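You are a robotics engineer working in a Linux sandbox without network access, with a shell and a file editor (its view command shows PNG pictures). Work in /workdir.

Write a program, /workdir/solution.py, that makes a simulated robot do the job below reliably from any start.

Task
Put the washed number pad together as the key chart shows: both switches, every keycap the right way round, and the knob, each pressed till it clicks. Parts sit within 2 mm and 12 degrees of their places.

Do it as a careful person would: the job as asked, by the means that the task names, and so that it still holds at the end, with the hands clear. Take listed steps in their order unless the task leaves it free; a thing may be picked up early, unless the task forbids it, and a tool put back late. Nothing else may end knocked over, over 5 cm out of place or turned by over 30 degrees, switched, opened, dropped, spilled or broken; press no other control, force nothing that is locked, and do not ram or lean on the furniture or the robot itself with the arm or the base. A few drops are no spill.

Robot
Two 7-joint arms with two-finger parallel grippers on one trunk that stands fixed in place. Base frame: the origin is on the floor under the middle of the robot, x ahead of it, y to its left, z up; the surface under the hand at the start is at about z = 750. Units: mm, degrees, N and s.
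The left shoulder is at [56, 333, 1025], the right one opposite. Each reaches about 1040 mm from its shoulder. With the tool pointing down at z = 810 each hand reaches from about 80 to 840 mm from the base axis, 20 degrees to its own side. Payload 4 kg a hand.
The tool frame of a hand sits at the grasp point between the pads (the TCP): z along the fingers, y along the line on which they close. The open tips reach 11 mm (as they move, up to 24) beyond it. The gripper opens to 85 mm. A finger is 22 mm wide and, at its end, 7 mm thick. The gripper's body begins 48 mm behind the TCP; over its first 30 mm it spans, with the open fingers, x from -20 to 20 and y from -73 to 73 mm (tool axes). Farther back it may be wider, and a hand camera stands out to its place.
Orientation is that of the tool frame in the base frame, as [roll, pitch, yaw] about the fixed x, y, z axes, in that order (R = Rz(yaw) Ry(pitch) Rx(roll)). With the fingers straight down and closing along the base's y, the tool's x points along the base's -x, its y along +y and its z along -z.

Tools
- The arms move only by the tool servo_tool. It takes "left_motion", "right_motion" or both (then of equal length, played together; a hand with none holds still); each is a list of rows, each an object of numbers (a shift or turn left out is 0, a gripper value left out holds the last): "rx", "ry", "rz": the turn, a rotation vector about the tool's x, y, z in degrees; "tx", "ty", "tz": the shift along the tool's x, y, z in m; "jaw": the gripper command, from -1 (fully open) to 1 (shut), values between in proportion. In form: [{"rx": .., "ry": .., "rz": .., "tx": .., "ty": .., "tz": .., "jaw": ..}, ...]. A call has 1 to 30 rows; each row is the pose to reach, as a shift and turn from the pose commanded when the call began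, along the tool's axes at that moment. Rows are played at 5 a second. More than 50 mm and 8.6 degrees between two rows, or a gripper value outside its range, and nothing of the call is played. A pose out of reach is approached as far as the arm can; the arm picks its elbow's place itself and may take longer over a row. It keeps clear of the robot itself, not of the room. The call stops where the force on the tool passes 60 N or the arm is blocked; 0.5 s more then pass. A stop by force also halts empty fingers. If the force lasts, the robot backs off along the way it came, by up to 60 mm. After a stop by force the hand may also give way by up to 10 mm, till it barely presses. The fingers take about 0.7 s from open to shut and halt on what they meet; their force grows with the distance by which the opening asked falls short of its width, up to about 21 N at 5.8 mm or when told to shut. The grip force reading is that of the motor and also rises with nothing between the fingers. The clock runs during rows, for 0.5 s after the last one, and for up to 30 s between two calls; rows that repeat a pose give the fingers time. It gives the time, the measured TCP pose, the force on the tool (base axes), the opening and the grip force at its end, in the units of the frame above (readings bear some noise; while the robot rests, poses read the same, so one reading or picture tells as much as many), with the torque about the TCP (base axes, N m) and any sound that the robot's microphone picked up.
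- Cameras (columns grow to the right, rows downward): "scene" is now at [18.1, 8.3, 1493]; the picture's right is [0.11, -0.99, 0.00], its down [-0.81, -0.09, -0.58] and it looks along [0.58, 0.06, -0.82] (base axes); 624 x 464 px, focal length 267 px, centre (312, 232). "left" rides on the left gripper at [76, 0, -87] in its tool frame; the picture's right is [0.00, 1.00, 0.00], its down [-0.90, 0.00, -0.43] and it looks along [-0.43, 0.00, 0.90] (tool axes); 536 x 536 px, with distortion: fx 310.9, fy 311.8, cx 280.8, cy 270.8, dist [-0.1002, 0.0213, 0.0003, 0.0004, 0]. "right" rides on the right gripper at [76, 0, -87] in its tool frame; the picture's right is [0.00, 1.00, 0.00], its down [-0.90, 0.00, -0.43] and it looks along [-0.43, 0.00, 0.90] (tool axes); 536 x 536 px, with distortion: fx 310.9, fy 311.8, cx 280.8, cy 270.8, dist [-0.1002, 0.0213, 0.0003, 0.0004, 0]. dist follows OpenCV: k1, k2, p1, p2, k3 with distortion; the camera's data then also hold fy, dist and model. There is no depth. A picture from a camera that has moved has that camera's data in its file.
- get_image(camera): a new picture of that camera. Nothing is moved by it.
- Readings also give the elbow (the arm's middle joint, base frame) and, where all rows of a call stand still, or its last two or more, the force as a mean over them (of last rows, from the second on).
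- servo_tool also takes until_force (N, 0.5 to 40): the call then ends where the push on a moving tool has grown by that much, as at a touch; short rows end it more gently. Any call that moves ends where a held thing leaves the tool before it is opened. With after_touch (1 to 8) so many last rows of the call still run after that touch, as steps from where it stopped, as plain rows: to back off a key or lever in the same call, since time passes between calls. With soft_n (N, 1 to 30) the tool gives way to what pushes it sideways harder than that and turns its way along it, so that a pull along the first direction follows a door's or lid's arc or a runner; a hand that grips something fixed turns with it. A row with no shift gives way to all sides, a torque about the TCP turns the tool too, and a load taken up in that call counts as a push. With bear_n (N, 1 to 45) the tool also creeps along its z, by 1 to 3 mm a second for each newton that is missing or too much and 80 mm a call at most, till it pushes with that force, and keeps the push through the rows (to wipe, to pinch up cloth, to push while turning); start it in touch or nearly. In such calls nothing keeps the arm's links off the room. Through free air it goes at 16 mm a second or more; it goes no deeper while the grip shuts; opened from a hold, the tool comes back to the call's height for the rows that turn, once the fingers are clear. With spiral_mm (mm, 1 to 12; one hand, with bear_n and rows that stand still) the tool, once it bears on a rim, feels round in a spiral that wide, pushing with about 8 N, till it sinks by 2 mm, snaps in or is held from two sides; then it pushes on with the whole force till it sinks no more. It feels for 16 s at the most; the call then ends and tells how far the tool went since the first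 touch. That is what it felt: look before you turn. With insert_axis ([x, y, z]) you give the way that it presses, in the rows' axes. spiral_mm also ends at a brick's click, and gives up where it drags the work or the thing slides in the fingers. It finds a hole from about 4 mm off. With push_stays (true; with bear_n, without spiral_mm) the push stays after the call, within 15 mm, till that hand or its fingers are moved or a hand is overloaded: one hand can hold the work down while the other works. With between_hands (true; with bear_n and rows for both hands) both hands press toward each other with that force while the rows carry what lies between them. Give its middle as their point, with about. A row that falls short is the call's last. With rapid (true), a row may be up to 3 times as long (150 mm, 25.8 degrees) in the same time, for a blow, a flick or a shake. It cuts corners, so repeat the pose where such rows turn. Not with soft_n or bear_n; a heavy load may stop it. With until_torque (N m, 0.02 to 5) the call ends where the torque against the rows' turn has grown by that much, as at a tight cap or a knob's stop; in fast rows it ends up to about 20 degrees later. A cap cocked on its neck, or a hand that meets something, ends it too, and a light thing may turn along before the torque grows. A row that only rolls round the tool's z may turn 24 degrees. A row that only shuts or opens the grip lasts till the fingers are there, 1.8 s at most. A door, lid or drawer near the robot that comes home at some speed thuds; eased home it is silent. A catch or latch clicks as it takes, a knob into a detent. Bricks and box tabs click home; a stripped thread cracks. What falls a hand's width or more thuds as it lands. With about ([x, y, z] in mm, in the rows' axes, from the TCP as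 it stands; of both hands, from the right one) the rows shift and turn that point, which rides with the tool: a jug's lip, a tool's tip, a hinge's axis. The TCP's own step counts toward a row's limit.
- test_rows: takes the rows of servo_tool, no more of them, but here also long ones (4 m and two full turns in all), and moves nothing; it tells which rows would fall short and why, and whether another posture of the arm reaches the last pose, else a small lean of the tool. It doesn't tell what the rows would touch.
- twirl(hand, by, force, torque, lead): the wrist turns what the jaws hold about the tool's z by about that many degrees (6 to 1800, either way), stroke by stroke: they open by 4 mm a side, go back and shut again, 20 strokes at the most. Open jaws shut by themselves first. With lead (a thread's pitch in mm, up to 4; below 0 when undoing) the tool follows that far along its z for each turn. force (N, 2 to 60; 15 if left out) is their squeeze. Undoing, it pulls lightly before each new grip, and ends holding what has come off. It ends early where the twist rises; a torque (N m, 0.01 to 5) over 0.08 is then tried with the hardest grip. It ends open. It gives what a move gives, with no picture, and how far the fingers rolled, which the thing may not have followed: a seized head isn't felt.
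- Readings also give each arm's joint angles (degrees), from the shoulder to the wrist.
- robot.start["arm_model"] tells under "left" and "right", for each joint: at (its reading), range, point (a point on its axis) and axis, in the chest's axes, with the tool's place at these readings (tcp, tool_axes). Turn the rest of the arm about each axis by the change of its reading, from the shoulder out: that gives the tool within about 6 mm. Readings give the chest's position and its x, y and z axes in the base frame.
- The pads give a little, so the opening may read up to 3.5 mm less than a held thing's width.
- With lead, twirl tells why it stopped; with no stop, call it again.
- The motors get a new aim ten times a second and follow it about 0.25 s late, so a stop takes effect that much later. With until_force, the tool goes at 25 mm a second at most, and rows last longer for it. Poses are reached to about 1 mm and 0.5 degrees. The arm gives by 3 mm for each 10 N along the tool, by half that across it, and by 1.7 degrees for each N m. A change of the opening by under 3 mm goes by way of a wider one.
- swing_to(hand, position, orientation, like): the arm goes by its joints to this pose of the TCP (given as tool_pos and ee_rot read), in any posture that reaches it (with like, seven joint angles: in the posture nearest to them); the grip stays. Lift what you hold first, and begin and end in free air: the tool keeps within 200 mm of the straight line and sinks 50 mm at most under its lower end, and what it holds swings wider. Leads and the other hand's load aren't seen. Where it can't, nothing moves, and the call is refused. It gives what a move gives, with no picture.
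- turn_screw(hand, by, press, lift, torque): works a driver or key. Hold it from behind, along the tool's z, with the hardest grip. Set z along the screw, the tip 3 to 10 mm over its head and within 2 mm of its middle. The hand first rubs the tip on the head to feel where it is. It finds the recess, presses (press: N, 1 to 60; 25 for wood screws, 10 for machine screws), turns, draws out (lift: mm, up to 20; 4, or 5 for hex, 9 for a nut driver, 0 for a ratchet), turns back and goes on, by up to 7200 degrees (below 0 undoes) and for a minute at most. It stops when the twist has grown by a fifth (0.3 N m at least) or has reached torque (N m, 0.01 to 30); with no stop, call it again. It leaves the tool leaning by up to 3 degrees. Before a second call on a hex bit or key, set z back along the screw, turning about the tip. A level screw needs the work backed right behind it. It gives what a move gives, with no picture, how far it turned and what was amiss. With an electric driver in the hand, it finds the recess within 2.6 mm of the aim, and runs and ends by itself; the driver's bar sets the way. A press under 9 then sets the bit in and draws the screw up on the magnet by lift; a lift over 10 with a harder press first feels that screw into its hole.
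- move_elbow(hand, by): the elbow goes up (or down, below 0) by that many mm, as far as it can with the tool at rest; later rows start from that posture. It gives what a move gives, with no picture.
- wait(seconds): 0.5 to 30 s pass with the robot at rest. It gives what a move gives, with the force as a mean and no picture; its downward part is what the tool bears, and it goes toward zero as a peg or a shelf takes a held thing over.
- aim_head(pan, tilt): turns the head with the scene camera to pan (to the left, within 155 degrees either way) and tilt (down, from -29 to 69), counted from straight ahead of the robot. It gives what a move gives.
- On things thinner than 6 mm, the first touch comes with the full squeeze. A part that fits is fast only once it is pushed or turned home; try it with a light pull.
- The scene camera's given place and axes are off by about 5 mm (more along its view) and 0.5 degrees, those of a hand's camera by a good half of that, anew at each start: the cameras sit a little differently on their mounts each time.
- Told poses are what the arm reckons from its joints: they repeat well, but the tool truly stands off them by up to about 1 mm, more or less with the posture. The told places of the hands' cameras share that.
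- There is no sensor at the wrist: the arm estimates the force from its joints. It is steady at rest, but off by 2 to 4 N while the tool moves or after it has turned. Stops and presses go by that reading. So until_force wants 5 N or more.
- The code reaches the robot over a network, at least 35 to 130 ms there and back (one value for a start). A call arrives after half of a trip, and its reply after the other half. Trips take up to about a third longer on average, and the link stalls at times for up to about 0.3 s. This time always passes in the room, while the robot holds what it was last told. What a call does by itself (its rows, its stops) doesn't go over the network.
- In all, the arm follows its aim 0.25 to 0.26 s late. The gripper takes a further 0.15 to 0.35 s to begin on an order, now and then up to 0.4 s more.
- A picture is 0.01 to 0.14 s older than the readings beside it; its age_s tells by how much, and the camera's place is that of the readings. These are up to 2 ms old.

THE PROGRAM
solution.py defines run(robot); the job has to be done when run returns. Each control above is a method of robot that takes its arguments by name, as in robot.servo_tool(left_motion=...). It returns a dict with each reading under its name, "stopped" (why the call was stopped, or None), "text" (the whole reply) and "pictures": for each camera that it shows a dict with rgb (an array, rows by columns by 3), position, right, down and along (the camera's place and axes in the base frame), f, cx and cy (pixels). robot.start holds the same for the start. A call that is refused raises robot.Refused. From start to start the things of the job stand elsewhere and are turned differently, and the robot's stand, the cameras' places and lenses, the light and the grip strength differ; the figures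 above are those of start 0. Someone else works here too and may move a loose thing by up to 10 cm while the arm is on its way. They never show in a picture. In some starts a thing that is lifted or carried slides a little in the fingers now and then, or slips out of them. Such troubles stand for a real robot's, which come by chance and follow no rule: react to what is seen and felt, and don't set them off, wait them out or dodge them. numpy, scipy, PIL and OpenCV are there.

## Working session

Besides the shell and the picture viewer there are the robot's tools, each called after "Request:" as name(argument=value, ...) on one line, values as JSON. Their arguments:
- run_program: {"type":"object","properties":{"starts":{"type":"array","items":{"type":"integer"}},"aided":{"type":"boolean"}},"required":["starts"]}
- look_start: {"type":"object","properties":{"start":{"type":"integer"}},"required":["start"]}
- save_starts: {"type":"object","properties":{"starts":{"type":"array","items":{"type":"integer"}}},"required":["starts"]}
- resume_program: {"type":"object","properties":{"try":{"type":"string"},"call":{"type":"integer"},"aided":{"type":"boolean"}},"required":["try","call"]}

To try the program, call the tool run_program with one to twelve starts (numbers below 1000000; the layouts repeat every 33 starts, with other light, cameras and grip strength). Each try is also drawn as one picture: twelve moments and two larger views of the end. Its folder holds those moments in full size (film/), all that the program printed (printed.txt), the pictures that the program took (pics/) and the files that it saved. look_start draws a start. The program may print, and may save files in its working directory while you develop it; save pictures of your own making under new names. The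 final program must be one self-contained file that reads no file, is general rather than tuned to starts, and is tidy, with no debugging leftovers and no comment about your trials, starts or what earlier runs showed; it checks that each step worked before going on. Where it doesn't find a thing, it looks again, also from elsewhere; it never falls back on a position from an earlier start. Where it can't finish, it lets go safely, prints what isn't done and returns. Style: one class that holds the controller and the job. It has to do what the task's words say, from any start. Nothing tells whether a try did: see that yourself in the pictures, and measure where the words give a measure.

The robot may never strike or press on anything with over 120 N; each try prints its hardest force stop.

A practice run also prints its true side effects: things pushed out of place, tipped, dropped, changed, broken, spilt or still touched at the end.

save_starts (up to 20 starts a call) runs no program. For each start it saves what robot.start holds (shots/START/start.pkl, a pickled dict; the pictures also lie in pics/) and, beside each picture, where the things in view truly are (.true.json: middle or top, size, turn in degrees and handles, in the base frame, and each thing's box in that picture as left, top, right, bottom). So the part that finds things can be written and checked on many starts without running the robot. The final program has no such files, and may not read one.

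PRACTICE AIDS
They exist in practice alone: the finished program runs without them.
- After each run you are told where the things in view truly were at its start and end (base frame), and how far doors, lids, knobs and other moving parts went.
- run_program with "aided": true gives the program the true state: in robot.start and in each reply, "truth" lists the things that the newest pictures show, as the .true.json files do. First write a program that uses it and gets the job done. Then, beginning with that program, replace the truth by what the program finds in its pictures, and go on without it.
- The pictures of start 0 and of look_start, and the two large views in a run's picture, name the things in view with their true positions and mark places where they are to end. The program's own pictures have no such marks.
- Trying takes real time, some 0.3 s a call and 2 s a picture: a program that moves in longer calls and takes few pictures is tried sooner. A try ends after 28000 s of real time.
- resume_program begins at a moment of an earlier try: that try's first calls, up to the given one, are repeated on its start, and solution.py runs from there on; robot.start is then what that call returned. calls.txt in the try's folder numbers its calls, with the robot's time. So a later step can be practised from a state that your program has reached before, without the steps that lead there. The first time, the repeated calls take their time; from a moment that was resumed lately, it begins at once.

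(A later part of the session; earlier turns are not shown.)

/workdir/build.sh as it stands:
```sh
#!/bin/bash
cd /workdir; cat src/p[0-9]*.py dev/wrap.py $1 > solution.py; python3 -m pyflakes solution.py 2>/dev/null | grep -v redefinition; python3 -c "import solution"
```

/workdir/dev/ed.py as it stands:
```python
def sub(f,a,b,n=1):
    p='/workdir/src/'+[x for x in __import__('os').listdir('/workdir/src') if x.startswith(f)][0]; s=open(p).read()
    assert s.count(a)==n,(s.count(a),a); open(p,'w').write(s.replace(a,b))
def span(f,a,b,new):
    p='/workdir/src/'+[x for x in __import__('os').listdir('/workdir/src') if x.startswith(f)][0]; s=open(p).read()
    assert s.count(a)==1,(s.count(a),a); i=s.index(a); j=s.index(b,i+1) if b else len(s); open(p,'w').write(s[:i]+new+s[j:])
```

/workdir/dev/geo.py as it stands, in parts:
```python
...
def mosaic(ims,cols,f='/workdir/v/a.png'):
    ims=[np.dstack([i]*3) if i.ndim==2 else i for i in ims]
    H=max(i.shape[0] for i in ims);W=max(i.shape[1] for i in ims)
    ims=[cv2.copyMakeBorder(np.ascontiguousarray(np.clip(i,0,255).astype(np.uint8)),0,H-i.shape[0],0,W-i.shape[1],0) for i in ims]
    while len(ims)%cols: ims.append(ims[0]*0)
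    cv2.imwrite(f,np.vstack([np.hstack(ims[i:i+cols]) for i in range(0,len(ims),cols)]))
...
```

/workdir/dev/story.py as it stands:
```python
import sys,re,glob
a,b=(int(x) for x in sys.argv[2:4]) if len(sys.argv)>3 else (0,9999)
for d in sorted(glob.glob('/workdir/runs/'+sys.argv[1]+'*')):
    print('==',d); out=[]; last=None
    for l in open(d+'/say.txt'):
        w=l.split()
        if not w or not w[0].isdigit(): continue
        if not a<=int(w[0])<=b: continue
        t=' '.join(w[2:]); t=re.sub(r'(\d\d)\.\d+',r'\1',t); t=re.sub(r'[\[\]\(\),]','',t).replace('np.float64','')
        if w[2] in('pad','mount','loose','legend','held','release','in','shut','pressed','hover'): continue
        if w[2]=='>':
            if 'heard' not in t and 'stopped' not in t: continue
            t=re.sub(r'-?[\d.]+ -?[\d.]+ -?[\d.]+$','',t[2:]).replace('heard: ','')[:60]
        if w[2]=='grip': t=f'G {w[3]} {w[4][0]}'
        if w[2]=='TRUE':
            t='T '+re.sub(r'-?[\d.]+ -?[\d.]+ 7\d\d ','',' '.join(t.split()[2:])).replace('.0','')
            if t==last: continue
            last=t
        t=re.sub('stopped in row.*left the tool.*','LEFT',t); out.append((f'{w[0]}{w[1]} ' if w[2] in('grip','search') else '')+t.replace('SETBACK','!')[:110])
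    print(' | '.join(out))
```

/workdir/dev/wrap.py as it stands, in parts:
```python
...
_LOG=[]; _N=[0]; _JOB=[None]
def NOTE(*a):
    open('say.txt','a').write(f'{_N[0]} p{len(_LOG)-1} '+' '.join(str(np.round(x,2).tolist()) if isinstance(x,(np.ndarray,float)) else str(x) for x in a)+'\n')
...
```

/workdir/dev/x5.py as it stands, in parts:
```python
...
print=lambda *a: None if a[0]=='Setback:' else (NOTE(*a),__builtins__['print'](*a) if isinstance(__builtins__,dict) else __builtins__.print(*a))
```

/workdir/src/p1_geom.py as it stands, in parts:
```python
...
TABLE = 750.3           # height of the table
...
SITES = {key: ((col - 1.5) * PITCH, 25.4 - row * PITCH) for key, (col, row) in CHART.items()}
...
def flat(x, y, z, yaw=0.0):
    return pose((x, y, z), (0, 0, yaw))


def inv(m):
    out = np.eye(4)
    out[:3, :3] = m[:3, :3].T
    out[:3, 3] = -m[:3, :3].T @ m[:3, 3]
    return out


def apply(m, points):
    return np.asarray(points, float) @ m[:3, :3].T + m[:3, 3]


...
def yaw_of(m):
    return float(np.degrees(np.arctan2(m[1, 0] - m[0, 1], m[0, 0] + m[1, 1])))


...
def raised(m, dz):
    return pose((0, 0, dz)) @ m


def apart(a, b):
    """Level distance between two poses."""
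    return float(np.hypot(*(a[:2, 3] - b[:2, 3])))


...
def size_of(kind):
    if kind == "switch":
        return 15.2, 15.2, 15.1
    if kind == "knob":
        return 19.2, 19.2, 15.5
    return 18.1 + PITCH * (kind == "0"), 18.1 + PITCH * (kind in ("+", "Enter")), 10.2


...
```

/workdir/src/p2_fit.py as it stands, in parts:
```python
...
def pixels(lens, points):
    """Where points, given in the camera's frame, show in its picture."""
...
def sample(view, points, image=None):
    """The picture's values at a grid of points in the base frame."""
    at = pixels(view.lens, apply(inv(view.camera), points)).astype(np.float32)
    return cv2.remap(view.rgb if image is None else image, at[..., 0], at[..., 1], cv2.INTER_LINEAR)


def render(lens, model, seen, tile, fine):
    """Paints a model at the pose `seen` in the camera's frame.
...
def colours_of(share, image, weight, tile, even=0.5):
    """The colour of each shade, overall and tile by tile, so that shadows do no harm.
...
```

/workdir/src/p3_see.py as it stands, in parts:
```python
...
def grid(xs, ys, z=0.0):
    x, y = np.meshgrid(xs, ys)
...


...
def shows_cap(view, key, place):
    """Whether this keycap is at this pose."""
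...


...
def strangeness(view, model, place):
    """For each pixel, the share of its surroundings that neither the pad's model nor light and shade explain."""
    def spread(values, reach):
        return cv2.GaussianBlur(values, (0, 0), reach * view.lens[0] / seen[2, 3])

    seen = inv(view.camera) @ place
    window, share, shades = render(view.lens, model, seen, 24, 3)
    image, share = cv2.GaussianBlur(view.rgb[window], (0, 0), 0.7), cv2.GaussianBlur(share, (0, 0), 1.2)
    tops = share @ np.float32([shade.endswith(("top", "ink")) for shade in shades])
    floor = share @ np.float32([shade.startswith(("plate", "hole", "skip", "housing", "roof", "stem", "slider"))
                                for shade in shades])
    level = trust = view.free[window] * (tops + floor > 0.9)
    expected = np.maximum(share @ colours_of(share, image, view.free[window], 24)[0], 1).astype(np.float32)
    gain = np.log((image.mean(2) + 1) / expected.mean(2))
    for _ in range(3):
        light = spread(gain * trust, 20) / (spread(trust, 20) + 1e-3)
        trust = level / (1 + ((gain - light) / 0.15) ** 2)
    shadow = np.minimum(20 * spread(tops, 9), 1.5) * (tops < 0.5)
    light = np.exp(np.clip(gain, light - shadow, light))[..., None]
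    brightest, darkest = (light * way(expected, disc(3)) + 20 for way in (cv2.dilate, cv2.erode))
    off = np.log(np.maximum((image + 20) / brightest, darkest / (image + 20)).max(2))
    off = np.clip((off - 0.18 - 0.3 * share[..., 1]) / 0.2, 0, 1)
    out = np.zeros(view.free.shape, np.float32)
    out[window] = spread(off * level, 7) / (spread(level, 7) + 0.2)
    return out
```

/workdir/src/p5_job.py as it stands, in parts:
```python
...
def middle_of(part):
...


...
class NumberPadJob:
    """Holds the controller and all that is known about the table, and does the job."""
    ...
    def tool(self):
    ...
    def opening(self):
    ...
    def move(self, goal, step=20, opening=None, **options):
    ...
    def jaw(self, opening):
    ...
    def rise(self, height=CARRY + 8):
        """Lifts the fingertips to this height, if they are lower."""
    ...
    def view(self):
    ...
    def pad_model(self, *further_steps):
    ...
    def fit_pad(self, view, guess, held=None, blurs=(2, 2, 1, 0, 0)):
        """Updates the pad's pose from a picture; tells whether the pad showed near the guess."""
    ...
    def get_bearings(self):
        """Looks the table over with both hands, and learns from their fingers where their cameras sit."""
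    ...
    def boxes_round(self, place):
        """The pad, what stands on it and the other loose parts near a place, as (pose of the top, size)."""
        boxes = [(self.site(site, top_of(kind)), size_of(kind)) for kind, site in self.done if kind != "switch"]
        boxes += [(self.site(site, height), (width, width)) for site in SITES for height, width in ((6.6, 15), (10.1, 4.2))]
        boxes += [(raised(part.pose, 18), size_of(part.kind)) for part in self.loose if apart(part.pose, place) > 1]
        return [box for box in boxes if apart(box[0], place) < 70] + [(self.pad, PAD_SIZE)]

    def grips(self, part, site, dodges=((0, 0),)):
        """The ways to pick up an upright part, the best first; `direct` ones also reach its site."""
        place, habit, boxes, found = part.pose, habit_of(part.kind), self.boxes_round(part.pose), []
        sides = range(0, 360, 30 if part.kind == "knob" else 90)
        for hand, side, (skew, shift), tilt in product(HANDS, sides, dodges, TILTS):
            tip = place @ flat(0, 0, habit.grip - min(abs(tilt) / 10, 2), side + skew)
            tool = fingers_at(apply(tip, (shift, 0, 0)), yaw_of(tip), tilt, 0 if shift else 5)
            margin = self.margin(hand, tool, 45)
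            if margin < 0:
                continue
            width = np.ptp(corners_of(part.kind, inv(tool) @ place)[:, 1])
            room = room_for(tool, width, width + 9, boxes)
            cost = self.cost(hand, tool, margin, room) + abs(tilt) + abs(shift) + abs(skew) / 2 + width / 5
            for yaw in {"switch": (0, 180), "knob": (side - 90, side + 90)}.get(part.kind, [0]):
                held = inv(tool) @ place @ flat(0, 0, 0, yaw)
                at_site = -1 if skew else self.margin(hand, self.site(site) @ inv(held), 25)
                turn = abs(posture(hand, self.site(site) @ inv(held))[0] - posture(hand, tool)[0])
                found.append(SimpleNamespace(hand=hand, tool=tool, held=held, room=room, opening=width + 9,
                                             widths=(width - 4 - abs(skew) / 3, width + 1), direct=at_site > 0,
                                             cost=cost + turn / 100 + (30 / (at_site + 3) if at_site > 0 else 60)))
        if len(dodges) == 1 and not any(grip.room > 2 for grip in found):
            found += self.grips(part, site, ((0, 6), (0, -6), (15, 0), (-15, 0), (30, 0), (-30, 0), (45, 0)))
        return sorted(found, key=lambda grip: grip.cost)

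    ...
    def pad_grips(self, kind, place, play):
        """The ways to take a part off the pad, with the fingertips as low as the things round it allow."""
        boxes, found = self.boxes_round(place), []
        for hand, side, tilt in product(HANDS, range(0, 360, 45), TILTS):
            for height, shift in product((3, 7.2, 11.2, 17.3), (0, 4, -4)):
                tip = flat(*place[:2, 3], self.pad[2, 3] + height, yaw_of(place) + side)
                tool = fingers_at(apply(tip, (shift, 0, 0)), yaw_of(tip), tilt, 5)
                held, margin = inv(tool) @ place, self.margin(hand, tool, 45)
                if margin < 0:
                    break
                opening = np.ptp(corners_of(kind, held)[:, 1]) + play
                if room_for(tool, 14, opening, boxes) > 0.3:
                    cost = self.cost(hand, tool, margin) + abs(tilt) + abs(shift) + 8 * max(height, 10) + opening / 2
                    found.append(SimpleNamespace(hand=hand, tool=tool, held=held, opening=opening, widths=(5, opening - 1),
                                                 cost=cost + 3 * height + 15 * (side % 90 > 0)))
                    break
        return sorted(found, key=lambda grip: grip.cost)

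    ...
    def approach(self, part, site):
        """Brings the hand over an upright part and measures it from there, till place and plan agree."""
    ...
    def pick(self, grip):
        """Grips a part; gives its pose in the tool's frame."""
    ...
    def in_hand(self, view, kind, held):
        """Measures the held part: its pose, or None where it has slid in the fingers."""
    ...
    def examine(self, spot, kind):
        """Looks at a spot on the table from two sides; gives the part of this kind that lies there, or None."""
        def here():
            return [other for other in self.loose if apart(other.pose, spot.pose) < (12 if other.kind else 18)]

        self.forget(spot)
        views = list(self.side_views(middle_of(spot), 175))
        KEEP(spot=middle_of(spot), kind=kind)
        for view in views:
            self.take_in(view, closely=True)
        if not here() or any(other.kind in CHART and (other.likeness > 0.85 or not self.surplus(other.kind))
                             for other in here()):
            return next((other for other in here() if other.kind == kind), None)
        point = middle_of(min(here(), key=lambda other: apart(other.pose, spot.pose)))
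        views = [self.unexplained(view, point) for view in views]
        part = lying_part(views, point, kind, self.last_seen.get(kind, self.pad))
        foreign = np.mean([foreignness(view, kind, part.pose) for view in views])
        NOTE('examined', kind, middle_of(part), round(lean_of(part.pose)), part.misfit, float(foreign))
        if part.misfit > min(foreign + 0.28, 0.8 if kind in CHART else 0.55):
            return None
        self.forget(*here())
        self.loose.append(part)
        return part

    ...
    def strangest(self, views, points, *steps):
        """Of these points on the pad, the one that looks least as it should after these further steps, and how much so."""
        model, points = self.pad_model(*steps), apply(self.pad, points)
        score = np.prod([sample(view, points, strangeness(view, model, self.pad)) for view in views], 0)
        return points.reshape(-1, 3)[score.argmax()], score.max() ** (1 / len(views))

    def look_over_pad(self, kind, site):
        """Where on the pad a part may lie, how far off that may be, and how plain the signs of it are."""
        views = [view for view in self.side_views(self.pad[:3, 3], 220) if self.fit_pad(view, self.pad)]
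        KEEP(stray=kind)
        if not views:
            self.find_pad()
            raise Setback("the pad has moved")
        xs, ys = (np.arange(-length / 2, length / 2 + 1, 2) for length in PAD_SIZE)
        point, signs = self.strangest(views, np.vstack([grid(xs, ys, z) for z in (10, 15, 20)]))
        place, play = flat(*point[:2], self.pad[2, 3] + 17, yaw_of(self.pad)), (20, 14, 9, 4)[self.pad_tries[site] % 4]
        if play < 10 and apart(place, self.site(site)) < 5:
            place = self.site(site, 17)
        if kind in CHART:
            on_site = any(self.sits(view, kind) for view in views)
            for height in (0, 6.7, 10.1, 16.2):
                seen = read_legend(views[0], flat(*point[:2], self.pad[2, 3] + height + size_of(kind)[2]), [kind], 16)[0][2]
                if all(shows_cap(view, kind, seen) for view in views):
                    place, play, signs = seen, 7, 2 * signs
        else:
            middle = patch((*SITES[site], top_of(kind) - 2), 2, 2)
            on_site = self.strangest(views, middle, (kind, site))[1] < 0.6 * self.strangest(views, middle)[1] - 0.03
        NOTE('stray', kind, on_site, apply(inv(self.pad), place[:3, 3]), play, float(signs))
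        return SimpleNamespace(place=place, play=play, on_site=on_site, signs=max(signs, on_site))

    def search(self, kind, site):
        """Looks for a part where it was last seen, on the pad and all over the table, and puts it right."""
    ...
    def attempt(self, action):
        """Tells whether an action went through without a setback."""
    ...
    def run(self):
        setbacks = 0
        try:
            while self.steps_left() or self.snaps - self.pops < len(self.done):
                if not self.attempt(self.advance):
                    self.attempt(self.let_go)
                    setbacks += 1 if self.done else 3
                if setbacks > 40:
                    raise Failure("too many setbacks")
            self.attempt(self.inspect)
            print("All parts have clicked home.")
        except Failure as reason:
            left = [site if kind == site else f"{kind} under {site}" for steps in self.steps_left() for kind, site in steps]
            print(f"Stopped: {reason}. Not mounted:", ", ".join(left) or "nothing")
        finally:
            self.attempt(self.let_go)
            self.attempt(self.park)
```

```bash
cd /workdir && for r in 026_start21 026_start25 024_start0 024_start11; do echo $r; grep -n -B2 -A8 pop runs/$r/say.txt | grep -v legend | cut -c1-150 | head -24; done; cat > dev/t54.py <<'E'
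from t22 import *
S=pickle.load(open('stray2.pkl','rb')); R=[]
G=np.vstack([grid(np.arange(-46, 47, 2), np.arange(-68, 69, 2), z) for z in (5,10,15,20)])
print(len(S), S[0].keys())
for i,c in enumerate(S):
    job=NumberPadJob(SimpleNamespace(start={})); job.pad=c['pad']; job.done=c['done']
    s=np.array([sample(v,apply(job.pad,G),strangeness(v,job.pad_model(),job.pad)) for v in map(V,c['e'])])
    sc=np.sqrt(np.maximum(s-np.quantile(s,0.6,axis=(1,2),keepdims=True),0).prod(0))
    d=np.min([np.linalg.norm(G[...,:2]-p[:2],axis=2) for p,_ in c['on']]+[G[...,0]*0+999],0)
    f=sc*(d>35)
    if f.max()>0.08: print(i,c['kind'],len(c['done']),round(float(f.max()),2),G.reshape(-1,3)[f.argmax()],[ (p.round().tolist(),k) for p,k in c['on']], round(float(sc[d<10].max()),2) if c['on'] else None)
E
cd dev && cat t22.py | head -30; python3 t54.py
```

```text
026_start21
436-797 p151    > heard: snap [-5.8, -3.1, 17.3]
437-797 p151 pressed 1 15 [0.2, 0.4, -1.31] [-5.8, -3.1, 17.3] 19 0
438:798 p151    > heard: pop, pop [-2.2, -1.9, -1.2]
439-802 p151    > heard: snap [-6.7, -3.7, 17.2]
440-802 p151 pressed 1 15 [-0.5, 0.5, -1.61] [-6.7, -3.7, 17.2] 20 2
441-807 p151    > [-5.3, -4.5, 17.1]
442-807 p151 pressed 4 15 [-0.85, -0.04, -1.51] [-5.3, -4.5, 17.1] 20 2
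443-812 p151    > [-4.1, -4.3, 17.0]
444-812 p151 pressed 2 15 [0.06, -0.25, -1.51] [-4.1, -4.3, 17.0] 20 2
445-817 p151    > heard: snap [-4.3, -3.1, 16.1]
446-817 p151 pressed 0 15 [-0.37, -0.13, -1.41] [-4.3, -3.1, 16.1] 21 2
026_start25
600-1078 p200 in [-0.13, -0.28, 4.34, -0.18, 0.19, 0.07]
601-1078 p200 release [-0.13, -0.28, 4.34, -0.18, 0.19, 0.07] 18.9
602:1080 p200    > heard: pop [-0.5, 1.5, -0.2]
603-1083 p200    > heard: snap [-1.9, 0.5, 20.0]
604-1083 p200 pressed knob 20 [0.14, -0.01, 1.03] [-1.9, 0.5, 20.0] 20 1
605-1087 p200    > [-2.3, 0.9, 20.8]
606-1087 p200 pressed knob 20 [-0.56, -0.41, 1.23] [-2.3, 0.9, 20.8] 20 1
607-1092 p200    > [-1.2, 1.1, 15.2]
608-1092 p200 pressed - 15 [-0.04, -0.42, -0.92] [-1.2, 1.1, 15.2] 20 1
609-1097 p200    > heard: snap [-2.1, 0.6, 16.0]
610-1097 p200 pressed * 15 [-0.25, 0.14, -1.73] [-2.1, 0.6, 16.0] 21 1
024_start0
76-260 p46    > heard: snap [-2.6, -1.8, 15.6]
77-260 p46 pressed 6 15 [-0.03, -0.52, -1.1] [-2.6, -1.8, 15.6] 2 0
78:261 p46    > heard: pop, pop [-2.0, -1.9, -1.6]
79-264 p47 grip 2 left [498.78, 167.51, 778.6, -0.0, -0.0, -127.38] True 7.12 0.1
80-269 p47 shut [-0.2, -0.07, -0.4, 0.0, 0.3, -0.18] 16.3
81-272 p48 held 2 [-0.97, 0.37] 0.15 16.3
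83-272 p48 pad [586.06, 45.54, 766.7, 0.0, -0.0, -87.13] 0.11 0.86
84-276 p49 held 2 [0.04, -0.01] 0.22 16.3
86-276 p49 release [0.08, 0.1, 12.7, -0.1, -0.1, 0.13] 16.3
024_start11
87-266 p48 release [-0.29, 0.1, 14.07, -0.2, 0.0, 0.02] 16.8
89:272 p49    > heard: snap, pop [-2.2, -1.8, 15.0]
90-272 p49 pressed 3 15 [0.51, -0.13, -0.52] [-2.2, -1.8, 15.0] 4 1
91-273 p49 == drop -
92-282 p50 shut [0.19, -0.43, 1.0, -0.1, -0.0, 0.31] 16.3
93-289 p51 pad [569.53, -99.69, 765.81, -0.0, 0.0, -89.66] 0.18 1.0
94-292 p52 pad [569.75, -99.28, 766.98, -0.0, 0.0, -89.58] 0.18 1.0
95-292 p52 TRUE - ([547.0, -71.0, 779.0], -86.0, 18)
96-292 p52 stray [543.55, -71.47, 774.98] 0.26
97-298 p52 shut [0.61, -0.19, -0.32, 0.1, -0.4, 0.42] 17.2
from cur import *
def V(e): 
    h=e['cam']; return view_of(e['pic'],tool_from(e['st'],h),e['mount'],e['st'][h+'_width'])
def crop(v,p,r=30,s=4):
    return np.clip(sample(v,patch(p,r,1/s))[::-1,::-1].swapaxes(0,1),0,255).astype(np.uint8)
if __name__=='__main__':
  ims=[]
  for run,p,kind in (('012_start0',(430,-165,760),'+'),('012_start2',(510,-168,758),'switch')):
    L=log(run); n=0
    for i,e in enumerate(L):
        if e['cam']=='scene': continue
        e['mount']=[x for x in L if x['cam']==e['cam']][-1]['mount']
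        v=V(e); eye=v.camera[:3,3]
        if sample(v,patch(p,12,6),v.free).min()<0.99 or np.hypot(*(eye-p)[:2])>1.1*(eye[2]-750): continue
        pts=patch((*np.round(eye[:2],-1),TABLE+7),round(1.15*(eye[2]-TABLE),-1),1); odd,sh=oddness(v,pts)
        sp=[pts[j][:2] for j in spots(odd,sh) if np.hypot(*(pts[j]-p)[:2])<25]
        u=upright_part(v,*(sp[0] if sp else p[:2]))
        print(run,i,eye.round(),sp,u and (u.kind,six(u.pose)[[0,1,5]],round(u.misfit,2)),[(round(a,2),b) for a,b,c in read_legend(v,flat(*p[:2],760.5),CHART)[:2]])
        ims.append(crop(v,p)); n+=1
        if n>=6: break
  mosaic(ims,6)
86 dict_keys(['name', 'kind', 'pad', 'done', 'e', 'on'])
0 switch 0 0.21 [ 28 -40   5] [] None
1 switch 0 0.19 [ 26 -40   5] [] None
2 switch 0 0.18 [ 26 -40   5] [] None
3 switch 0 0.13 [ 20 -40  15] [] None
10 switch 1 0.24 [ 22 -40  15] [] None
11 switch 1 0.19 [ 22 -42  15] [] None
12 switch 0 0.22 [ 20 -42  15] [] None
13 switch 0 0.25 [ 20 -40  15] [] None
19 switch 0 0.24 [ 20 -42  15] [] None
20 switch 1 0.27 [ 22 -42  15] [] None
21 switch 1 0.25 [ 24 -42  10] [] None
22 switch 1 0.1 [-28  28   5] [] None
23 switch 1 0.1 [-30  28   5] [] None
24 switch 1 0.1 [-28  26   5] [] None
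29 switch 0 0.08 [ 14 -52  20] [([31.0, -21.0, 6.0], 112)] 0.54
30 switch 0 0.22 [ 22 -40  15] [] None
32 + 8 0.11 [-44  18   5] [] None
50 switch 0 0.22 [-42 -18   5] [([38.0, -44.0, 1.0], 61)] 0.23
52 switch 0 0.21 [ 22 -44  20] [] None
55 + 8 0.44 [ 30 -56  15] [([28.0, -20.0, 19.0], 29)] 0.29
56 + 8 0.16 [46 14  5] [] None
59 switch 0 0.09 [ 22 -40  10] [([-43.0, 21.0, 6.0], 112)] 0.22
60 * 4 0.11 [-32  28   5] [([8.0, -46.0, 17.0], 77)] 0.2
63 switch 0 0.2 [ 20 -44  15] [([1.0, 21.0, 11.0], 107)] 0.42
64 * 3 0.16 [ 24 -40   5] [([-5.0, 49.0, 4.0], 0)] 0.27
65 * 3 0.16 [ 26 -40   5] [([-5.0, 48.0, 4.0], 0)] 0.27
66 * 3 0.17 [ 24 -42  10] [([-5.0, 48.0, 4.0], 0)] 0.27
67 * 5 0.17 [ 26 -40   5] [([-5.0, 49.0, 4.0], 0)] 0.23
68 switch 0 0.23 [ 20 -40  15] [([2.0, -9.0, 11.0], 82)] 0.37
69 / 4 0.08 [ 34 -50   5] [([1.0, -37.0, 22.0], 0)] 0.25
70 7 6 0.12 [ 30 -44   5] [([11.0, 5.0, 21.0], 0)] 0.16
72 switch 0 0.29 [ 22 -42  15] [([-9.0, -22.0, 10.0], 128)] 0.44
73 - 4 0.16 [ 28 -44   5] [([-28.0, -23.0, 12.0], 18)] 0.42
74 7 6 0.15 [ 28 -42   5] [([4.0, 9.0, 21.0], 0)] 0.25
75 + 6 0.17 [ 28 -42   5] [([24.0, -6.0, 16.0], 70)] 0.29
76 switch 0 0.25 [ 18 -40  20] [([-27.0, 28.0, 4.0], 62)] 0.38
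77 switch 0 0.24 [ 20 -40  15] [([-27.0, 28.0, 4.0], 69)] 0.37
78 switch 0 0.24 [ 20 -40  15] [([-27.0, 28.0, 4.0], 60)] 0.37
79 switch 3 0.09 [ 30 -44   5] [([-27.0, 28.0, 4.0], 61)] 0.36
82 * 3 0.1 [-28  26   5] [([-5.0, -51.0, 10.0], 100)] 0.37
84 4 5 0.13 [ 26 -48   5] [([-28.0, 27.0, 6.0], 27)] 0.21
85 4 5 0.13 [ 26 -50   5] [([-26.0, 29.0, 5.0], 0)] 0.3
```

```bash
cd /workdir/dev && cat cur.py | head -40; cat > t55.py <<'E'
from t22 import *
S=pickle.load(open('stray2.pkl','rb')); ims=[]
for i in (10,12,50,64):
    c=S[i]; job=NumberPadJob(SimpleNamespace(start={})); job.pad=c['pad']; job.done=c['done']
    for v in map(V,c['e']):
        seen=inv(v.camera)@job.pad
        window, share, shades = render(v.lens, job.pad_model(), seen, 24, 3)
        ex=np.zeros_like(v.rgb); ex[window]=share@colours_of(share,v.rgb[window],v.free[window],24)[0]
        at=pixels(v.lens,apply(seen,(*SITES['Enter'],0))).astype(int)
        for im in (v.rgb,ex):
            x=im[at[1]-35:at[1]+35,at[0]-35:at[0]+35]
            ims.append(cv2.resize(np.clip(x*1.5,0,255).astype(np.uint8),(240,240),interpolation=cv2.INTER_CUBIC)[...,::-1])
mosaic(ims,4)
E
python3 t55.py
```

```text
import glob,pickle,json,sys,time
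NOTE=print
for _f in sorted(glob.glob('/workdir/src/p[0-9]*.py')): exec(compile(open(_f).read(),_f,'exec'))
np.set_printoptions(precision=2,suppress=True,linewidth=170)
from geo import mosaic,gam
def six(m): return np.r_[m[:3,3],turn_of(m)]
def start(i): return pickle.load(open(f'/workdir/shots/{i}/start.pkl','rb'))
def truth(i):
    d={}
    for f in glob.glob(f'/workdir/shots/{i}/pics/*.true.json'):
        j=json.load(open(f))
        for t in (j if isinstance(j,list) else j.get('things',j)): d[t['name']+str(t['centre'])]=t
    return list(d.values())
def tool_from(st,h):
    m=np.eye(4); m[:3,:3]=Rotation.from_euler('xyz', st[h+'_ee_rot'], degrees=True).as_matrix(); m[:3,3]=st[h+'_tool_pos']; return m
def log(r): return pickle.load(open(f'/workdir/runs/{r}/log.pkl','rb'))
MOUNT0=np.array([[-0.0002478761856125295, -0.9001890405517655, -0.43549928797632786, 77.62077116183063], [0.9999949000783099, -0.0016097995969408141, 0.0027583260555242785, 0.5342363456543576], [-0.0031840814637036402, -0.4354963832407218, 0.9001848486891361, -89.7501353979754], [0.0, 0.0, 0.0, 1.0]])
def hview(p,st,h,mount):
    w=st[h+'_width']/2; t=tip_of(2*w); free=np.ones((536,536),np.float32); L=lens_of(p)
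    for g in (1,-1):
        P=[(x,g*y,z) for x in(-12,12) for y,z in((w-1,t),(w+9,t),(w-1,t-60),(w+45,t-45))]
        cv2.fillConvexPoly(free,cv2.convexHull(pixels(L,apply(inv(mount),P)).astype(np.int32)),0)
    free[390:]=0
    return SimpleNamespace(rgb=p['rgb'].astype(np.float32),lens=L,camera=tool_from(st,h)@mount,free=free)
def sview(p): return SimpleNamespace(rgb=p['rgb'].astype(np.float32),lens=lens_of(p),camera=camera_of(p),free=np.ones(p['rgb'].shape[:2],np.float32))
NAMES=dict(zip('lock divide times minus plus enter zero one two three four five six seven eight nine loose dot point'.split(),['Num','/','*','-','+','Enter']+list('0123456789')+['switch','.','.']))
def kind_of(t): return NAMES.get(t['name'].split()[0],'knob' if 'knob' in t['name'] else None)
```

View /workdir/v/a.png

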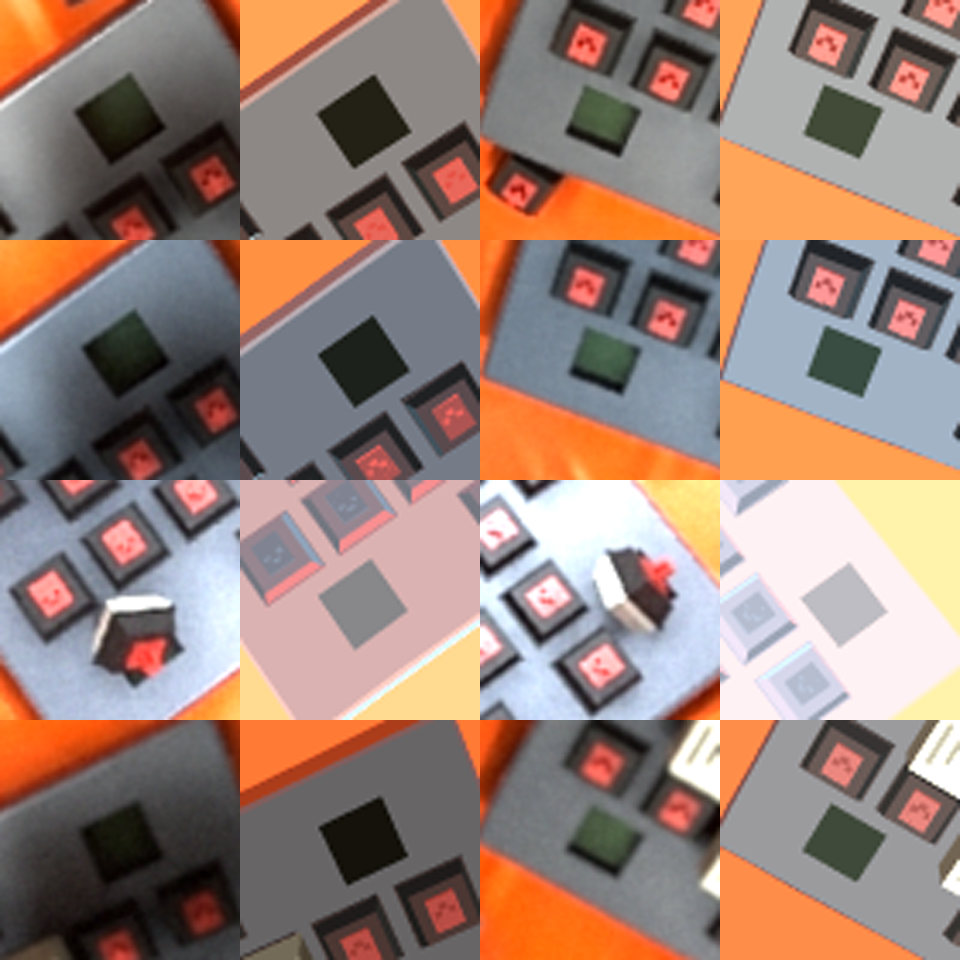

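```bash
cd /workdir/dev && python3 - <<'E'
from ed import *
span('p3','''    tops = share @ np.float32([shade.endswith''','''    level = trust''','''    tops = share @ np.float32([shade.endswith(("top", "ink")) for shade in shades])
    floor, mottled = (share @ np.float32([shade.startswith(names) for shade in shades])
                      for names in (("plate", "housing", "roof", "stem", "slider"), ("hole", "skip")))
''')
sub('p3','(tops + floor > 0.9)','(tops + floor + mottled > 0.9)')
sub('p3','0.3 * share[..., 1]) / 0.2','MOT * mottled) / 0.2')
E
cat > t54.py <<'E'
from t22 import *
import cur
cur.NOTE=lambda *a:None
S=pickle.load(open('stray2.pkl','rb')); R=[]
G=np.vstack([grid(np.arange(-46, 47, 2), np.arange(-68, 69, 2), z) for z in (5,10,15,20)])
out={m:([],[]) for m in (0.3,0.5,0.7)}
for i,c in enumerate(S):
    job=NumberPadJob(SimpleNamespace(start={})); job.pad=c['pad']; job.done=c['done']
    vs=list(map(V,c['e']))
    ok=[job.fit_pad(v,job.pad) for v in vs]
    if apart(job.pad,c['pad'])>2 or not all(ok): print('moved',i,c['name'],apart(job.pad,c['pad']),ok)
    for m in out:
        cur.MOT=m
        s=np.array([sample(v,apply(job.pad,G),strangeness(v,job.pad_model(),job.pad)) for v in vs])
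        sc=np.sqrt(np.maximum(s-np.quantile(s,0.6,axis=(1,2),keepdims=True),0).prod(0))
        d=np.min([np.linalg.norm(G[...,:2]-p[:2],axis=2) for p,_ in c['on']]+[G[...,0]*0+999],0)
        f=sc*(d>35)
        out[m][1].append((round(float(f.max()),2),i,*G.reshape(-1,3)[f.argmax()][:2].tolist()))
        if c['on']: out[m][0].append((round(float(sc[d<10].max()),2),i,c['kind'],int(d.ravel()[sc.argmax()])))
for m,(t,f) in out.items(): print(m,sorted(t)[:10],'\n  err',sorted(x[3] for x in t)[-8:],'\n  F',sorted(f)[-10:])
E
python3 t54.py
```

```text
moved 50 26_start24:107 0.0 [False, False]
0.3 [(0.09, 44, '5', 2), (0.15, 49, 'switch', 2), (0.15, 83, '4', 2), (0.16, 70, '7', 3), (0.16, 84, '4', 6), (0.17, 50, 'switch', 83), (0.17, 51, 'switch', 4), (0.18, 60, '*', 4), (0.19, 59, 'switch', 3), (0.19, 78, 'switch', 2)] 
  err [6, 6, 6, 6, 13, 14, 32, 83] 
  F [(0.08, 11, 6, -52), (0.08, 13, 10, -52), (0.08, 20, 8, -50), (0.08, 21, 8, -50), (0.08, 52, 8, -52), (0.08, 62, -6, -34), (0.11, 32, -44, 18), (0.16, 56, 46, 14), (0.22, 50, -42, -18), (0.44, 55, 30, -56)]
0.5 [(0.09, 44, '5', 2), (0.1, 49, 'switch', 4), (0.12, 51, 'switch', 7), (0.13, 78, 'switch', 0), (0.13, 79, 'switch', 2), (0.14, 50, 'switch', 83), (0.14, 76, 'switch', 1), (0.15, 83, '4', 2), (0.15, 84, '4', 6), (0.16, 70, '7', 3)] 
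  err [6, 6, 6, 7, 13, 14, 32, 83] 
  F [(0.08, 11, 6, -52), (0.08, 13, 10, -52), (0.08, 20, 8, -50), (0.08, 21, 8, -50), (0.08, 52, 8, -52), (0.08, 62, -6, -34), (0.11, 32, -44, 18), (0.16, 56, 46, 14), (0.23, 50, -42, -18), (0.44, 55, 30, -56)]
0.7 [(0.08, 49, 'switch', 6), (0.09, 44, '5', 2), (0.1, 76, 'switch', 3), (0.1, 78, 'switch', 2), (0.1, 79, 'switch', 0), (0.11, 51, 'switch', 7), (0.12, 50, 'switch', 83), (0.14, 83, '4', 4), (0.14, 84, '4', 6), (0.15, 77, 'switch', 2)] 
  err [7, 8, 8, 8, 13, 14, 32, 83] 
  F [(0.08, 11, 6, -52), (0.08, 13, 10, -52), (0.08, 20, 8, -50), (0.08, 21, 8, -50), (0.08, 52, 8, -52), (0.08, 62, -6, -34), (0.11, 32, -44, 18), (0.16, 56, 46, 14), (0.23, 50, -42, -18), (0.44, 55, 30, -56)]
```

```bash
cd /workdir/dev && python3 - <<'E'
from ed import *
sub('p3','MOT * mottled','0.3 * mottled')
sub('p5','''        boxes += [(raised(part.pose, 18), size_of(part.kind)) for part in self.loose if apart(part.pose, place) > 1]
''','''        boxes += [(flat(*middle_of(part)[:2], TABLE + 18, yaw_of(part.pose)), size_of(part.kind))
                  for part in self.loose if part.kind and apart(part.pose, place) > 1]
''')
sub('p5','if part.misfit > min(foreign + 0.28, 0.8','if part.misfit > min(0.1 + 1.4 * foreign, 0.8')
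span('p5','''        score = np.prod([sample(view, points, strangeness''','''    def look_over_pad''','''        scores = [sample(view, points, strangeness(view, model, self.pad)) for view in views]
        score = np.prod(scores, 0)
        return points.reshape(-1, 3)[score.argmax()], score.max() ** (1 / len(views))

''')
sub('p3','''    out[window] = spread(off * level, 7) / (spread(level, 7) + 0.2)
''','''    off = spread(off * level, 7) / (spread(level, 7) + 0.2)
    out[window] = np.maximum(off - np.quantile(np.r_[off[level > 0], 0], 0.6), 0)
''')
sub('p5','''        scores = [sample(view, points, strangeness(view, model, self.pad)) for view in views]
        score = np.prod(scores, 0)
''','''        score = np.prod([sample(view, points, strangeness(view, model, self.pad)) for view in views], 0)
''')
sub('p5','for z in (10, 15, 20)]))','for z in (5, 10, 15, 20)]))')
sub('p5','''                if all(shows_cap(view, kind, seen) for view in views):
                    place, play, signs = seen, 7, 2 * signs
''','''                if sum(shows_cap(view, kind, seen) for view in views) > 1:
                    place, play, signs = seen, 7, signs + 0.05
''')
sub('p5','(0, 4, -4)):','(0, 4, -4, 8, -8)):')
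sub('p5','habit.grip - min(abs(tilt) / 10, 2), side + skew)','habit.grip - min(abs(tilt) / 7, 2.2), side + skew)')
sub('p5','setbacks += 1 if self.done else 3','setbacks += 8 if self.work_area is None else 1')
E
sed -i 's/sc=np.sqrt(np.maximum(s-np.quantile(s,0.6,axis=(1,2),keepdims=True),0).prod(0))/sc=np.sqrt(s.prod(0))/; s/(0.3,0.5,0.7)/(0.3,)/' t54.py; python3 t54.py; python3 story.py 026_start24 | cut -c1-3500
```

```text
moved 50 26_start24:107 0.0 [False, False]
0.3 [(0.08, 44, '5', 1), (0.15, 49, 'switch', 2), (0.15, 50, 'switch', 83), (0.15, 83, '4', 2), (0.15, 84, '4', 6), (0.16, 51, 'switch', 4), (0.16, 70, '7', 3), (0.18, 60, '*', 4), (0.18, 79, 'switch', 2), (0.19, 59, 'switch', 3)] 
  err [6, 6, 6, 6, 13, 14, 32, 83] 
  F [(0.07, 7, -44, -26), (0.07, 11, 8, -34), (0.07, 13, 10, -52), (0.07, 42, 30, -44), (0.08, 52, 8, -52), (0.08, 62, -6, -34), (0.11, 32, -44, 18), (0.16, 56, 46, 14), (0.21, 50, -42, -18), (0.43, 55, 30, -56)]
== /workdir/runs/026_start24
26p9 G switch r | == DROP switch 22 -38 | ! dropped | 35p9 search switch | T 93 38 -9 -61 0 29 -42 4 -12 60 | stray switch False 24 -44 17 20 0.11 | examined switch 769 -87 757 0 0.21 0.19 | examined switch 696 -91 758 68 0.68 0.14 | examined switch 748 -68 756 112 0.68 0.03 | ! not gripped | LEFT | 63p18 search switch | T 93 40 -9 -61 0 29 -42 4 -19 61 | stray switch False 26 -46 17 14 0.11 | examined switch 780 -91 757 135 0.51 0.03 | examined switch 695 -92 758 68 0.74 0.14 | examined switch 747 -74 757 90 0.57 0.03 | examined switch 766 -138 757 0 0.28 0.22 | examined switch 634 77 757 90 0.69 -0.02 | examined switch 661 58 757 90 0.44 0.09 | examined switch 766 -138 757 0 0.3 0.19 | examined switch 812 131 757 90 0.33 0.1 | ! not gripped | 158p51 search switch | T 144 31 -10 -84 0 30 -43 3 -19 61 | stray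 switch False 26 -46 17 14 0.12 | examined switch 750 -81 757 90 0.55 0.17 | examined switch 742 -132 757 90 0.64 0.23 | examined switch 741 -134 756 112 0.57 0.31 | examined switch 775 -106 758 68 0.73 0.04 | examined switch 709 131 756 112 0.6 0.08 | examined switch 817 -64 756 112 0.4 0.05 | examined switch 824 -106 758 68 0.62 0.06 | examined switch 831 21 758 68 0.68 0.02 | examined switch 840 184 758 68 0.41 0.15 | ! not gripped | 252p84 search switch | T 150 27 -12 -84 0 35 -45 1 -19 61 | stray switch False 24 -46 17 14 0.13 | examined switch 890 -8.1 758 68 0.59 0.02 | examined switch 939 26 756 112 0.42 0.04 | examined switch 840 191 758 68 0.38 0.08 | ! not gripped | LEFT | 316p105 search switch | T 38 -44 1 -20 61 | ! the pad has moved | 323p108 search switch | T 29 -44 2 -20 61 | stray switch False 24 -46 17 9 0.15 | examined switch 696 -92 758 68 0.62 0.14 | examined switch 766 -138 757 0 0.23 0.18 | 341p116 G switch r | ! not gripped | LEFT | 350p117 G switch r | ! not gripped | LEFT | 361p118 G switch r | ! not gripped | ! out of reach | ! out of reach | 369p119 search switch | T  | examined switch 920 -4.34 756 112 0.47 0.08 | examined switch 920 -2.8 756 112 0.43 0.1 | stray switch False 24 -44 17 9 0.13 | examined switch 813 132 757 90 0.33 0.11 | ! not gripped | 410p131 search switch | examined switch 910 97 756 112 0.54 0.04 | stray switch False 22 -44 17 9 0.15 | examined switch 833 16 758 68 0.68 0.02 | examined switch 784 -158 757 0 0.26 0.25 | examined switch 818 -63 757 90 0.51 0.05 | examined switch 780 -94 757 90 0.67 0.04 | examined switch 848 291 757 90 0.27 0.22 | ! not gripped | 495p159 search switch | examined switch 941 29 757 90 0.47 0.0 | examined switch 940 39 757 90 0.25 -0.01 | ! not gripped | Stopped: too many setbacks. Not mounted: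 switch under Num switch under Enter Num Enter 7 3 . / + * - 8 9 4 5 6 | wall 1117
```

```bash
cd /workdir && cat > dev/x6.py <<'E'
def EXPERIMENT(job):
    global TILTS, fingers_at
    job.get_bearings(); fa=fingers_at; T0=TILTS
    combos=[(t,i,d) for t in (15,22,30,37) for i,d in ((5,0),(5,1.2),(8,0),(8,1.2))]*2
    np.random.default_rng(int(job.pad[0,3])).shuffle(combos)
    for t,ins,d in combos:
        for _ in range(4):
            if any(p.kind=='switch' for p in job.loose): break
            job.mislaid=[('switch','Num')]; job.attempt(lambda:job.search('switch','Num')); job.attempt(job.let_go); job.mislaid=[]
        ps=[p for p in job.loose if p.kind=='switch']
        if not ps: return
        TILTS=(t,-t); fingers_at=lambda p,y,tl,i: fa(p-(0,0,d),y,tl,ins if i else 0)
        def go():
            part=min(ps,key=lambda p:min([g.cost for g in job.grips(p,'Num')]+[999]))
            part,grip=job.approach(part,'Num')
            try: held=job.pick(grip)
            except Setback as e: NOTE('RES',t,ins,d,'FAIL',e,job.opening()); job.failed_grips.clear(); raise
            w=job.opening(); at=job.tool(); job.move(raised(at,30)); ok=job.in_hand(job.view(),'switch',held)
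            NOTE('RES',t,ins,d,'ok',w,ok is not None,[x['tilt'] for x in _LOG[-1]['truth'] if x['name'].startswith('loose') and x['centre'][2]>775])
            job.move(raised(at,5)); job.move(raised(at,0.3)); job.jaw(w+10); job.rise()
        if not job.attempt(go): job.attempt(job.let_go)
        TILTS=T0; fingers_at=fa
print=lambda *a: None
E
./build.sh dev/x6.py
```

```text
(no output)
```

Request:
run_program(starts=[24,5,9], aided=true)

```text
start 24: the program ran to its end; ended at 493 s after 454 calls; force stops 0; side effects: none; picture: runs/027_start24/film.png
truly, at the start (base frame, mm): number pad middle [720.0, 0.0, 763.0], turned -84.0 degrees; loose key switch middle [769.0, -88.0, 758.0], turned -61.0 degrees; loose key switch middle [596.0, -139.0, 758.0], turned -127.0 degrees; lock keycap middle [740.0, 133.0, 755.0], turned 121.0 degrees; divide keycap middle [684.0, 227.0, 755.0], turned -89.0 degrees; times keycap middle [591.0, -56.0, 755.0], turned 146.0 degrees; seven keycap middle [564.0, 15.0, 755.0], turned 85.0 degrees; eight keycap middle [634.0, 238.0, 755.0], turned 44.0 degrees; nine keycap middle [596.0, -102.0, 755.0], turned -169.0 degrees; plus keycap middle [601.0, -202.0, 755.0], turned -92.0 degrees; four keycap middle [702.0, 93.0, 755.0], turned -104.0 degrees; five keycap middle [722.0, -84.0, 755.0], turned -148.0 degrees; six keycap middle [650.0, 133.0, 755.0], turned -28.0 degrees; one keycap middle [643.0, -136.0, 755.0], turned -172.0 degrees; two keycap middle [611.0, 126.0, 755.0], turned -97.0 degrees; three keycap middle [759.0, 271.0, 755.0], turned -23.0 degrees
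truly, at the end (base frame, mm): number pad middle [720.0, 0.0, 763.0], turned -84.0 degrees; loose key switch middle [769.0, -88.0, 758.0], turned -61.0 degrees; loose key switch middle [600.0, -139.0, 758.0], turned -133.0 degrees; lock keycap middle [740.0, 133.0, 755.0], turned 121.0 degrees; divide keycap middle [684.0, 227.0, 755.0], turned -89.0 degrees; times keycap middle [591.0, -56.0, 755.0], turned 146.0 degrees; minus keycap middle [804.0, 112.0, 755.0], turned -138.0 degrees; seven keycap middle [564.0, 15.0, 755.0], turned 85.0 degrees; eight keycap middle [634.0, 238.0, 755.0], turned 44.0 degrees; nine keycap middle [596.0, -102.0, 755.0], turned -169.0 degrees; plus keycap middle [601.0, -202.0, 755.0], turned -92.0 degrees; four keycap middle [702.0, 93.0, 755.0], turned -104.0 degrees; five keycap middle [722.0, -84.0, 755.0], turned -148.0 degrees; six keycap middle [650.0, 133.0, 755.0], turned -28.0 degrees; one keycap middle [643.0, -136.0, 755.0], turned -172.0 degrees; two keycap middle [611.0, 126.0, 755.0], turned -97.0 degrees

start 5: the program ran to its end; ended at 545 s after 460 calls; force stops 0; side effects: none; picture: runs/027_start5/film.png
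truly, at the start (base frame, mm): number pad middle [648.0, -142.0, 763.0], turned -85.0 degrees; loose key switch middle [628.0, -246.0, 758.0], turned -104.0 degrees; loose key switch middle [588.0, -261.0, 758.0], turned -63.0 degrees; lock keycap middle [641.0, 22.0, 755.0], turned -30.0 degrees; divide keycap middle [609.0, 116.0, 755.0], turned -164.0 degrees; times keycap middle [478.0, -263.0, 755.0], turned -107.0 degrees; minus keycap middle [673.0, -35.0, 755.0], turned -97.0 degrees; seven keycap middle [487.0, -55.0, 755.0], turned -122.0 degrees; eight keycap middle [540.0, 89.0, 755.0], turned -109.0 degrees; nine keycap middle [587.0, -224.0, 755.0], turned -174.0 degrees; plus keycap middle [536.0, -443.0, 755.0], turned 17.0 degrees; four keycap middle [555.0, -17.0, 755.0], turned -91.0 degrees; five keycap middle [671.0, -265.0, 755.0], turned -17.0 degrees; six keycap middle [480.0, -174.0, 755.0], turned -93.0 degrees; one keycap middle [475.0, -306.0, 755.0], turned -99.0 degrees; two keycap middle [516.0, -101.0, 755.0], turned -75.0 degrees
truly, at the end (base frame, mm): number pad middle [648.0, -142.0, 763.0], turned -85.0 degrees; loose key switch middle [627.0, -242.0, 758.0], turned -98.0 degrees; loose key switch middle [587.0, -261.0, 758.0], turned -63.0 degrees; lock keycap middle [641.0, 22.0, 755.0], turned -30.0 degrees; divide keycap middle [609.0, 116.0, 755.0], turned -164.0 degrees; times keycap middle [478.0, -263.0, 755.0], turned -107.0 degrees; minus keycap middle [673.0, -35.0, 755.0], turned -97.0 degrees; seven keycap middle [487.0, -55.0, 755.0], turned -122.0 degrees; eight keycap middle [540.0, 89.0, 755.0], turned -109.0 degrees; nine keycap middle [587.0, -224.0, 755.0], turned -174.0 degrees; plus keycap middle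 [536.0, -443.0, 755.0], turned 17.0 degrees; four keycap middle [555.0, -17.0, 755.0], turned -91.0 degrees; five keycap middle [671.0, -265.0, 755.0], turned -17.0 degrees; six keycap middle [480.0, -174.0, 755.0], turned -93.0 degrees; one keycap middle [475.0, -306.0, 755.0], turned -99.0 degrees; two keycap middle [516.0, -101.0, 755.0], turned -75.0 degrees

start 9: the program ran to its end; ended at 525 s after 458 calls; force stops 0; side effects: none; picture: runs/027_start9/film.png
truly, at the start (base frame, mm): number pad middle [725.0, -47.0, 763.0], turned -83.0 degrees; loose key switch middle [800.0, -141.0, 758.0], turned -62.0 degrees; loose key switch middle [607.0, -191.0, 758.0], turned -98.0 degrees; lock keycap middle [609.0, 36.0, 755.0], turned 18.0 degrees; divide keycap middle [654.0, 144.0, 755.0], turned -131.0 degrees; times keycap middle [600.0, -153.0, 755.0], turned 173.0 degrees; minus keycap middle [843.0, -52.0, 755.0], turned -70.0 degrees; seven keycap middle [620.0, -13.0, 755.0], turned 126.0 degrees; eight keycap middle [642.0, 196.0, 755.0], turned 161.0 degrees; nine keycap middle [651.0, -151.0, 755.0], turned -171.0 degrees; plus keycap middle [584.0, -237.0, 755.0], turned -149.0 degrees; four keycap middle [563.0, 76.0, 755.0], turned -98.0 degrees; five keycap middle [744.0, -142.0, 755.0], turned -75.0 degrees; one keycap middle [702.0, -160.0, 755.0], turned -172.0 degrees; three keycap middle [609.0, 128.0, 755.0], turned 140.0 degrees; enter keycap middle [590.0, -361.0, 755.0], turned -61.0 degrees
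truly, at the end (base frame, mm): number pad middle [725.0, -47.0, 763.0], turned -83.0 degrees; loose key switch middle [801.0, -145.0, 758.0], turned -41.0 degrees; times keycap middle [600.0, -153.0, 755.0], turned 173.0 degrees; minus keycap middle [843.0, -52.0, 755.0], turned -70.0 degrees; nine keycap middle [651.0, -151.0, 755.0], turned -171.0 degrees; plus keycap middle [584.0, -237.0, 755.0], turned -149.0 degrees; one keycap middle [702.0, -160.0, 755.0], turned -172.0 degrees; two keycap middle [751.0, 72.0, 755.0], turned 4.0 degrees; zero keycap middle [575.0, -79.0, 755.0], turned -99.0 degrees; blue parts tray middle [920.0, -220.0, 759.0], turned -87.0 degrees; key chart middle [729.0, -349.0, 865.0], turned -85.0 degrees; spare hard drive middle [1080.0, -220.0, 753.0], turned -82.0 degrees; dusting brush middle [944.0, -420.0, 754.0], turned -6.0 degrees; hair dryer cord middle [926.0, 158.0, 756.0]
```

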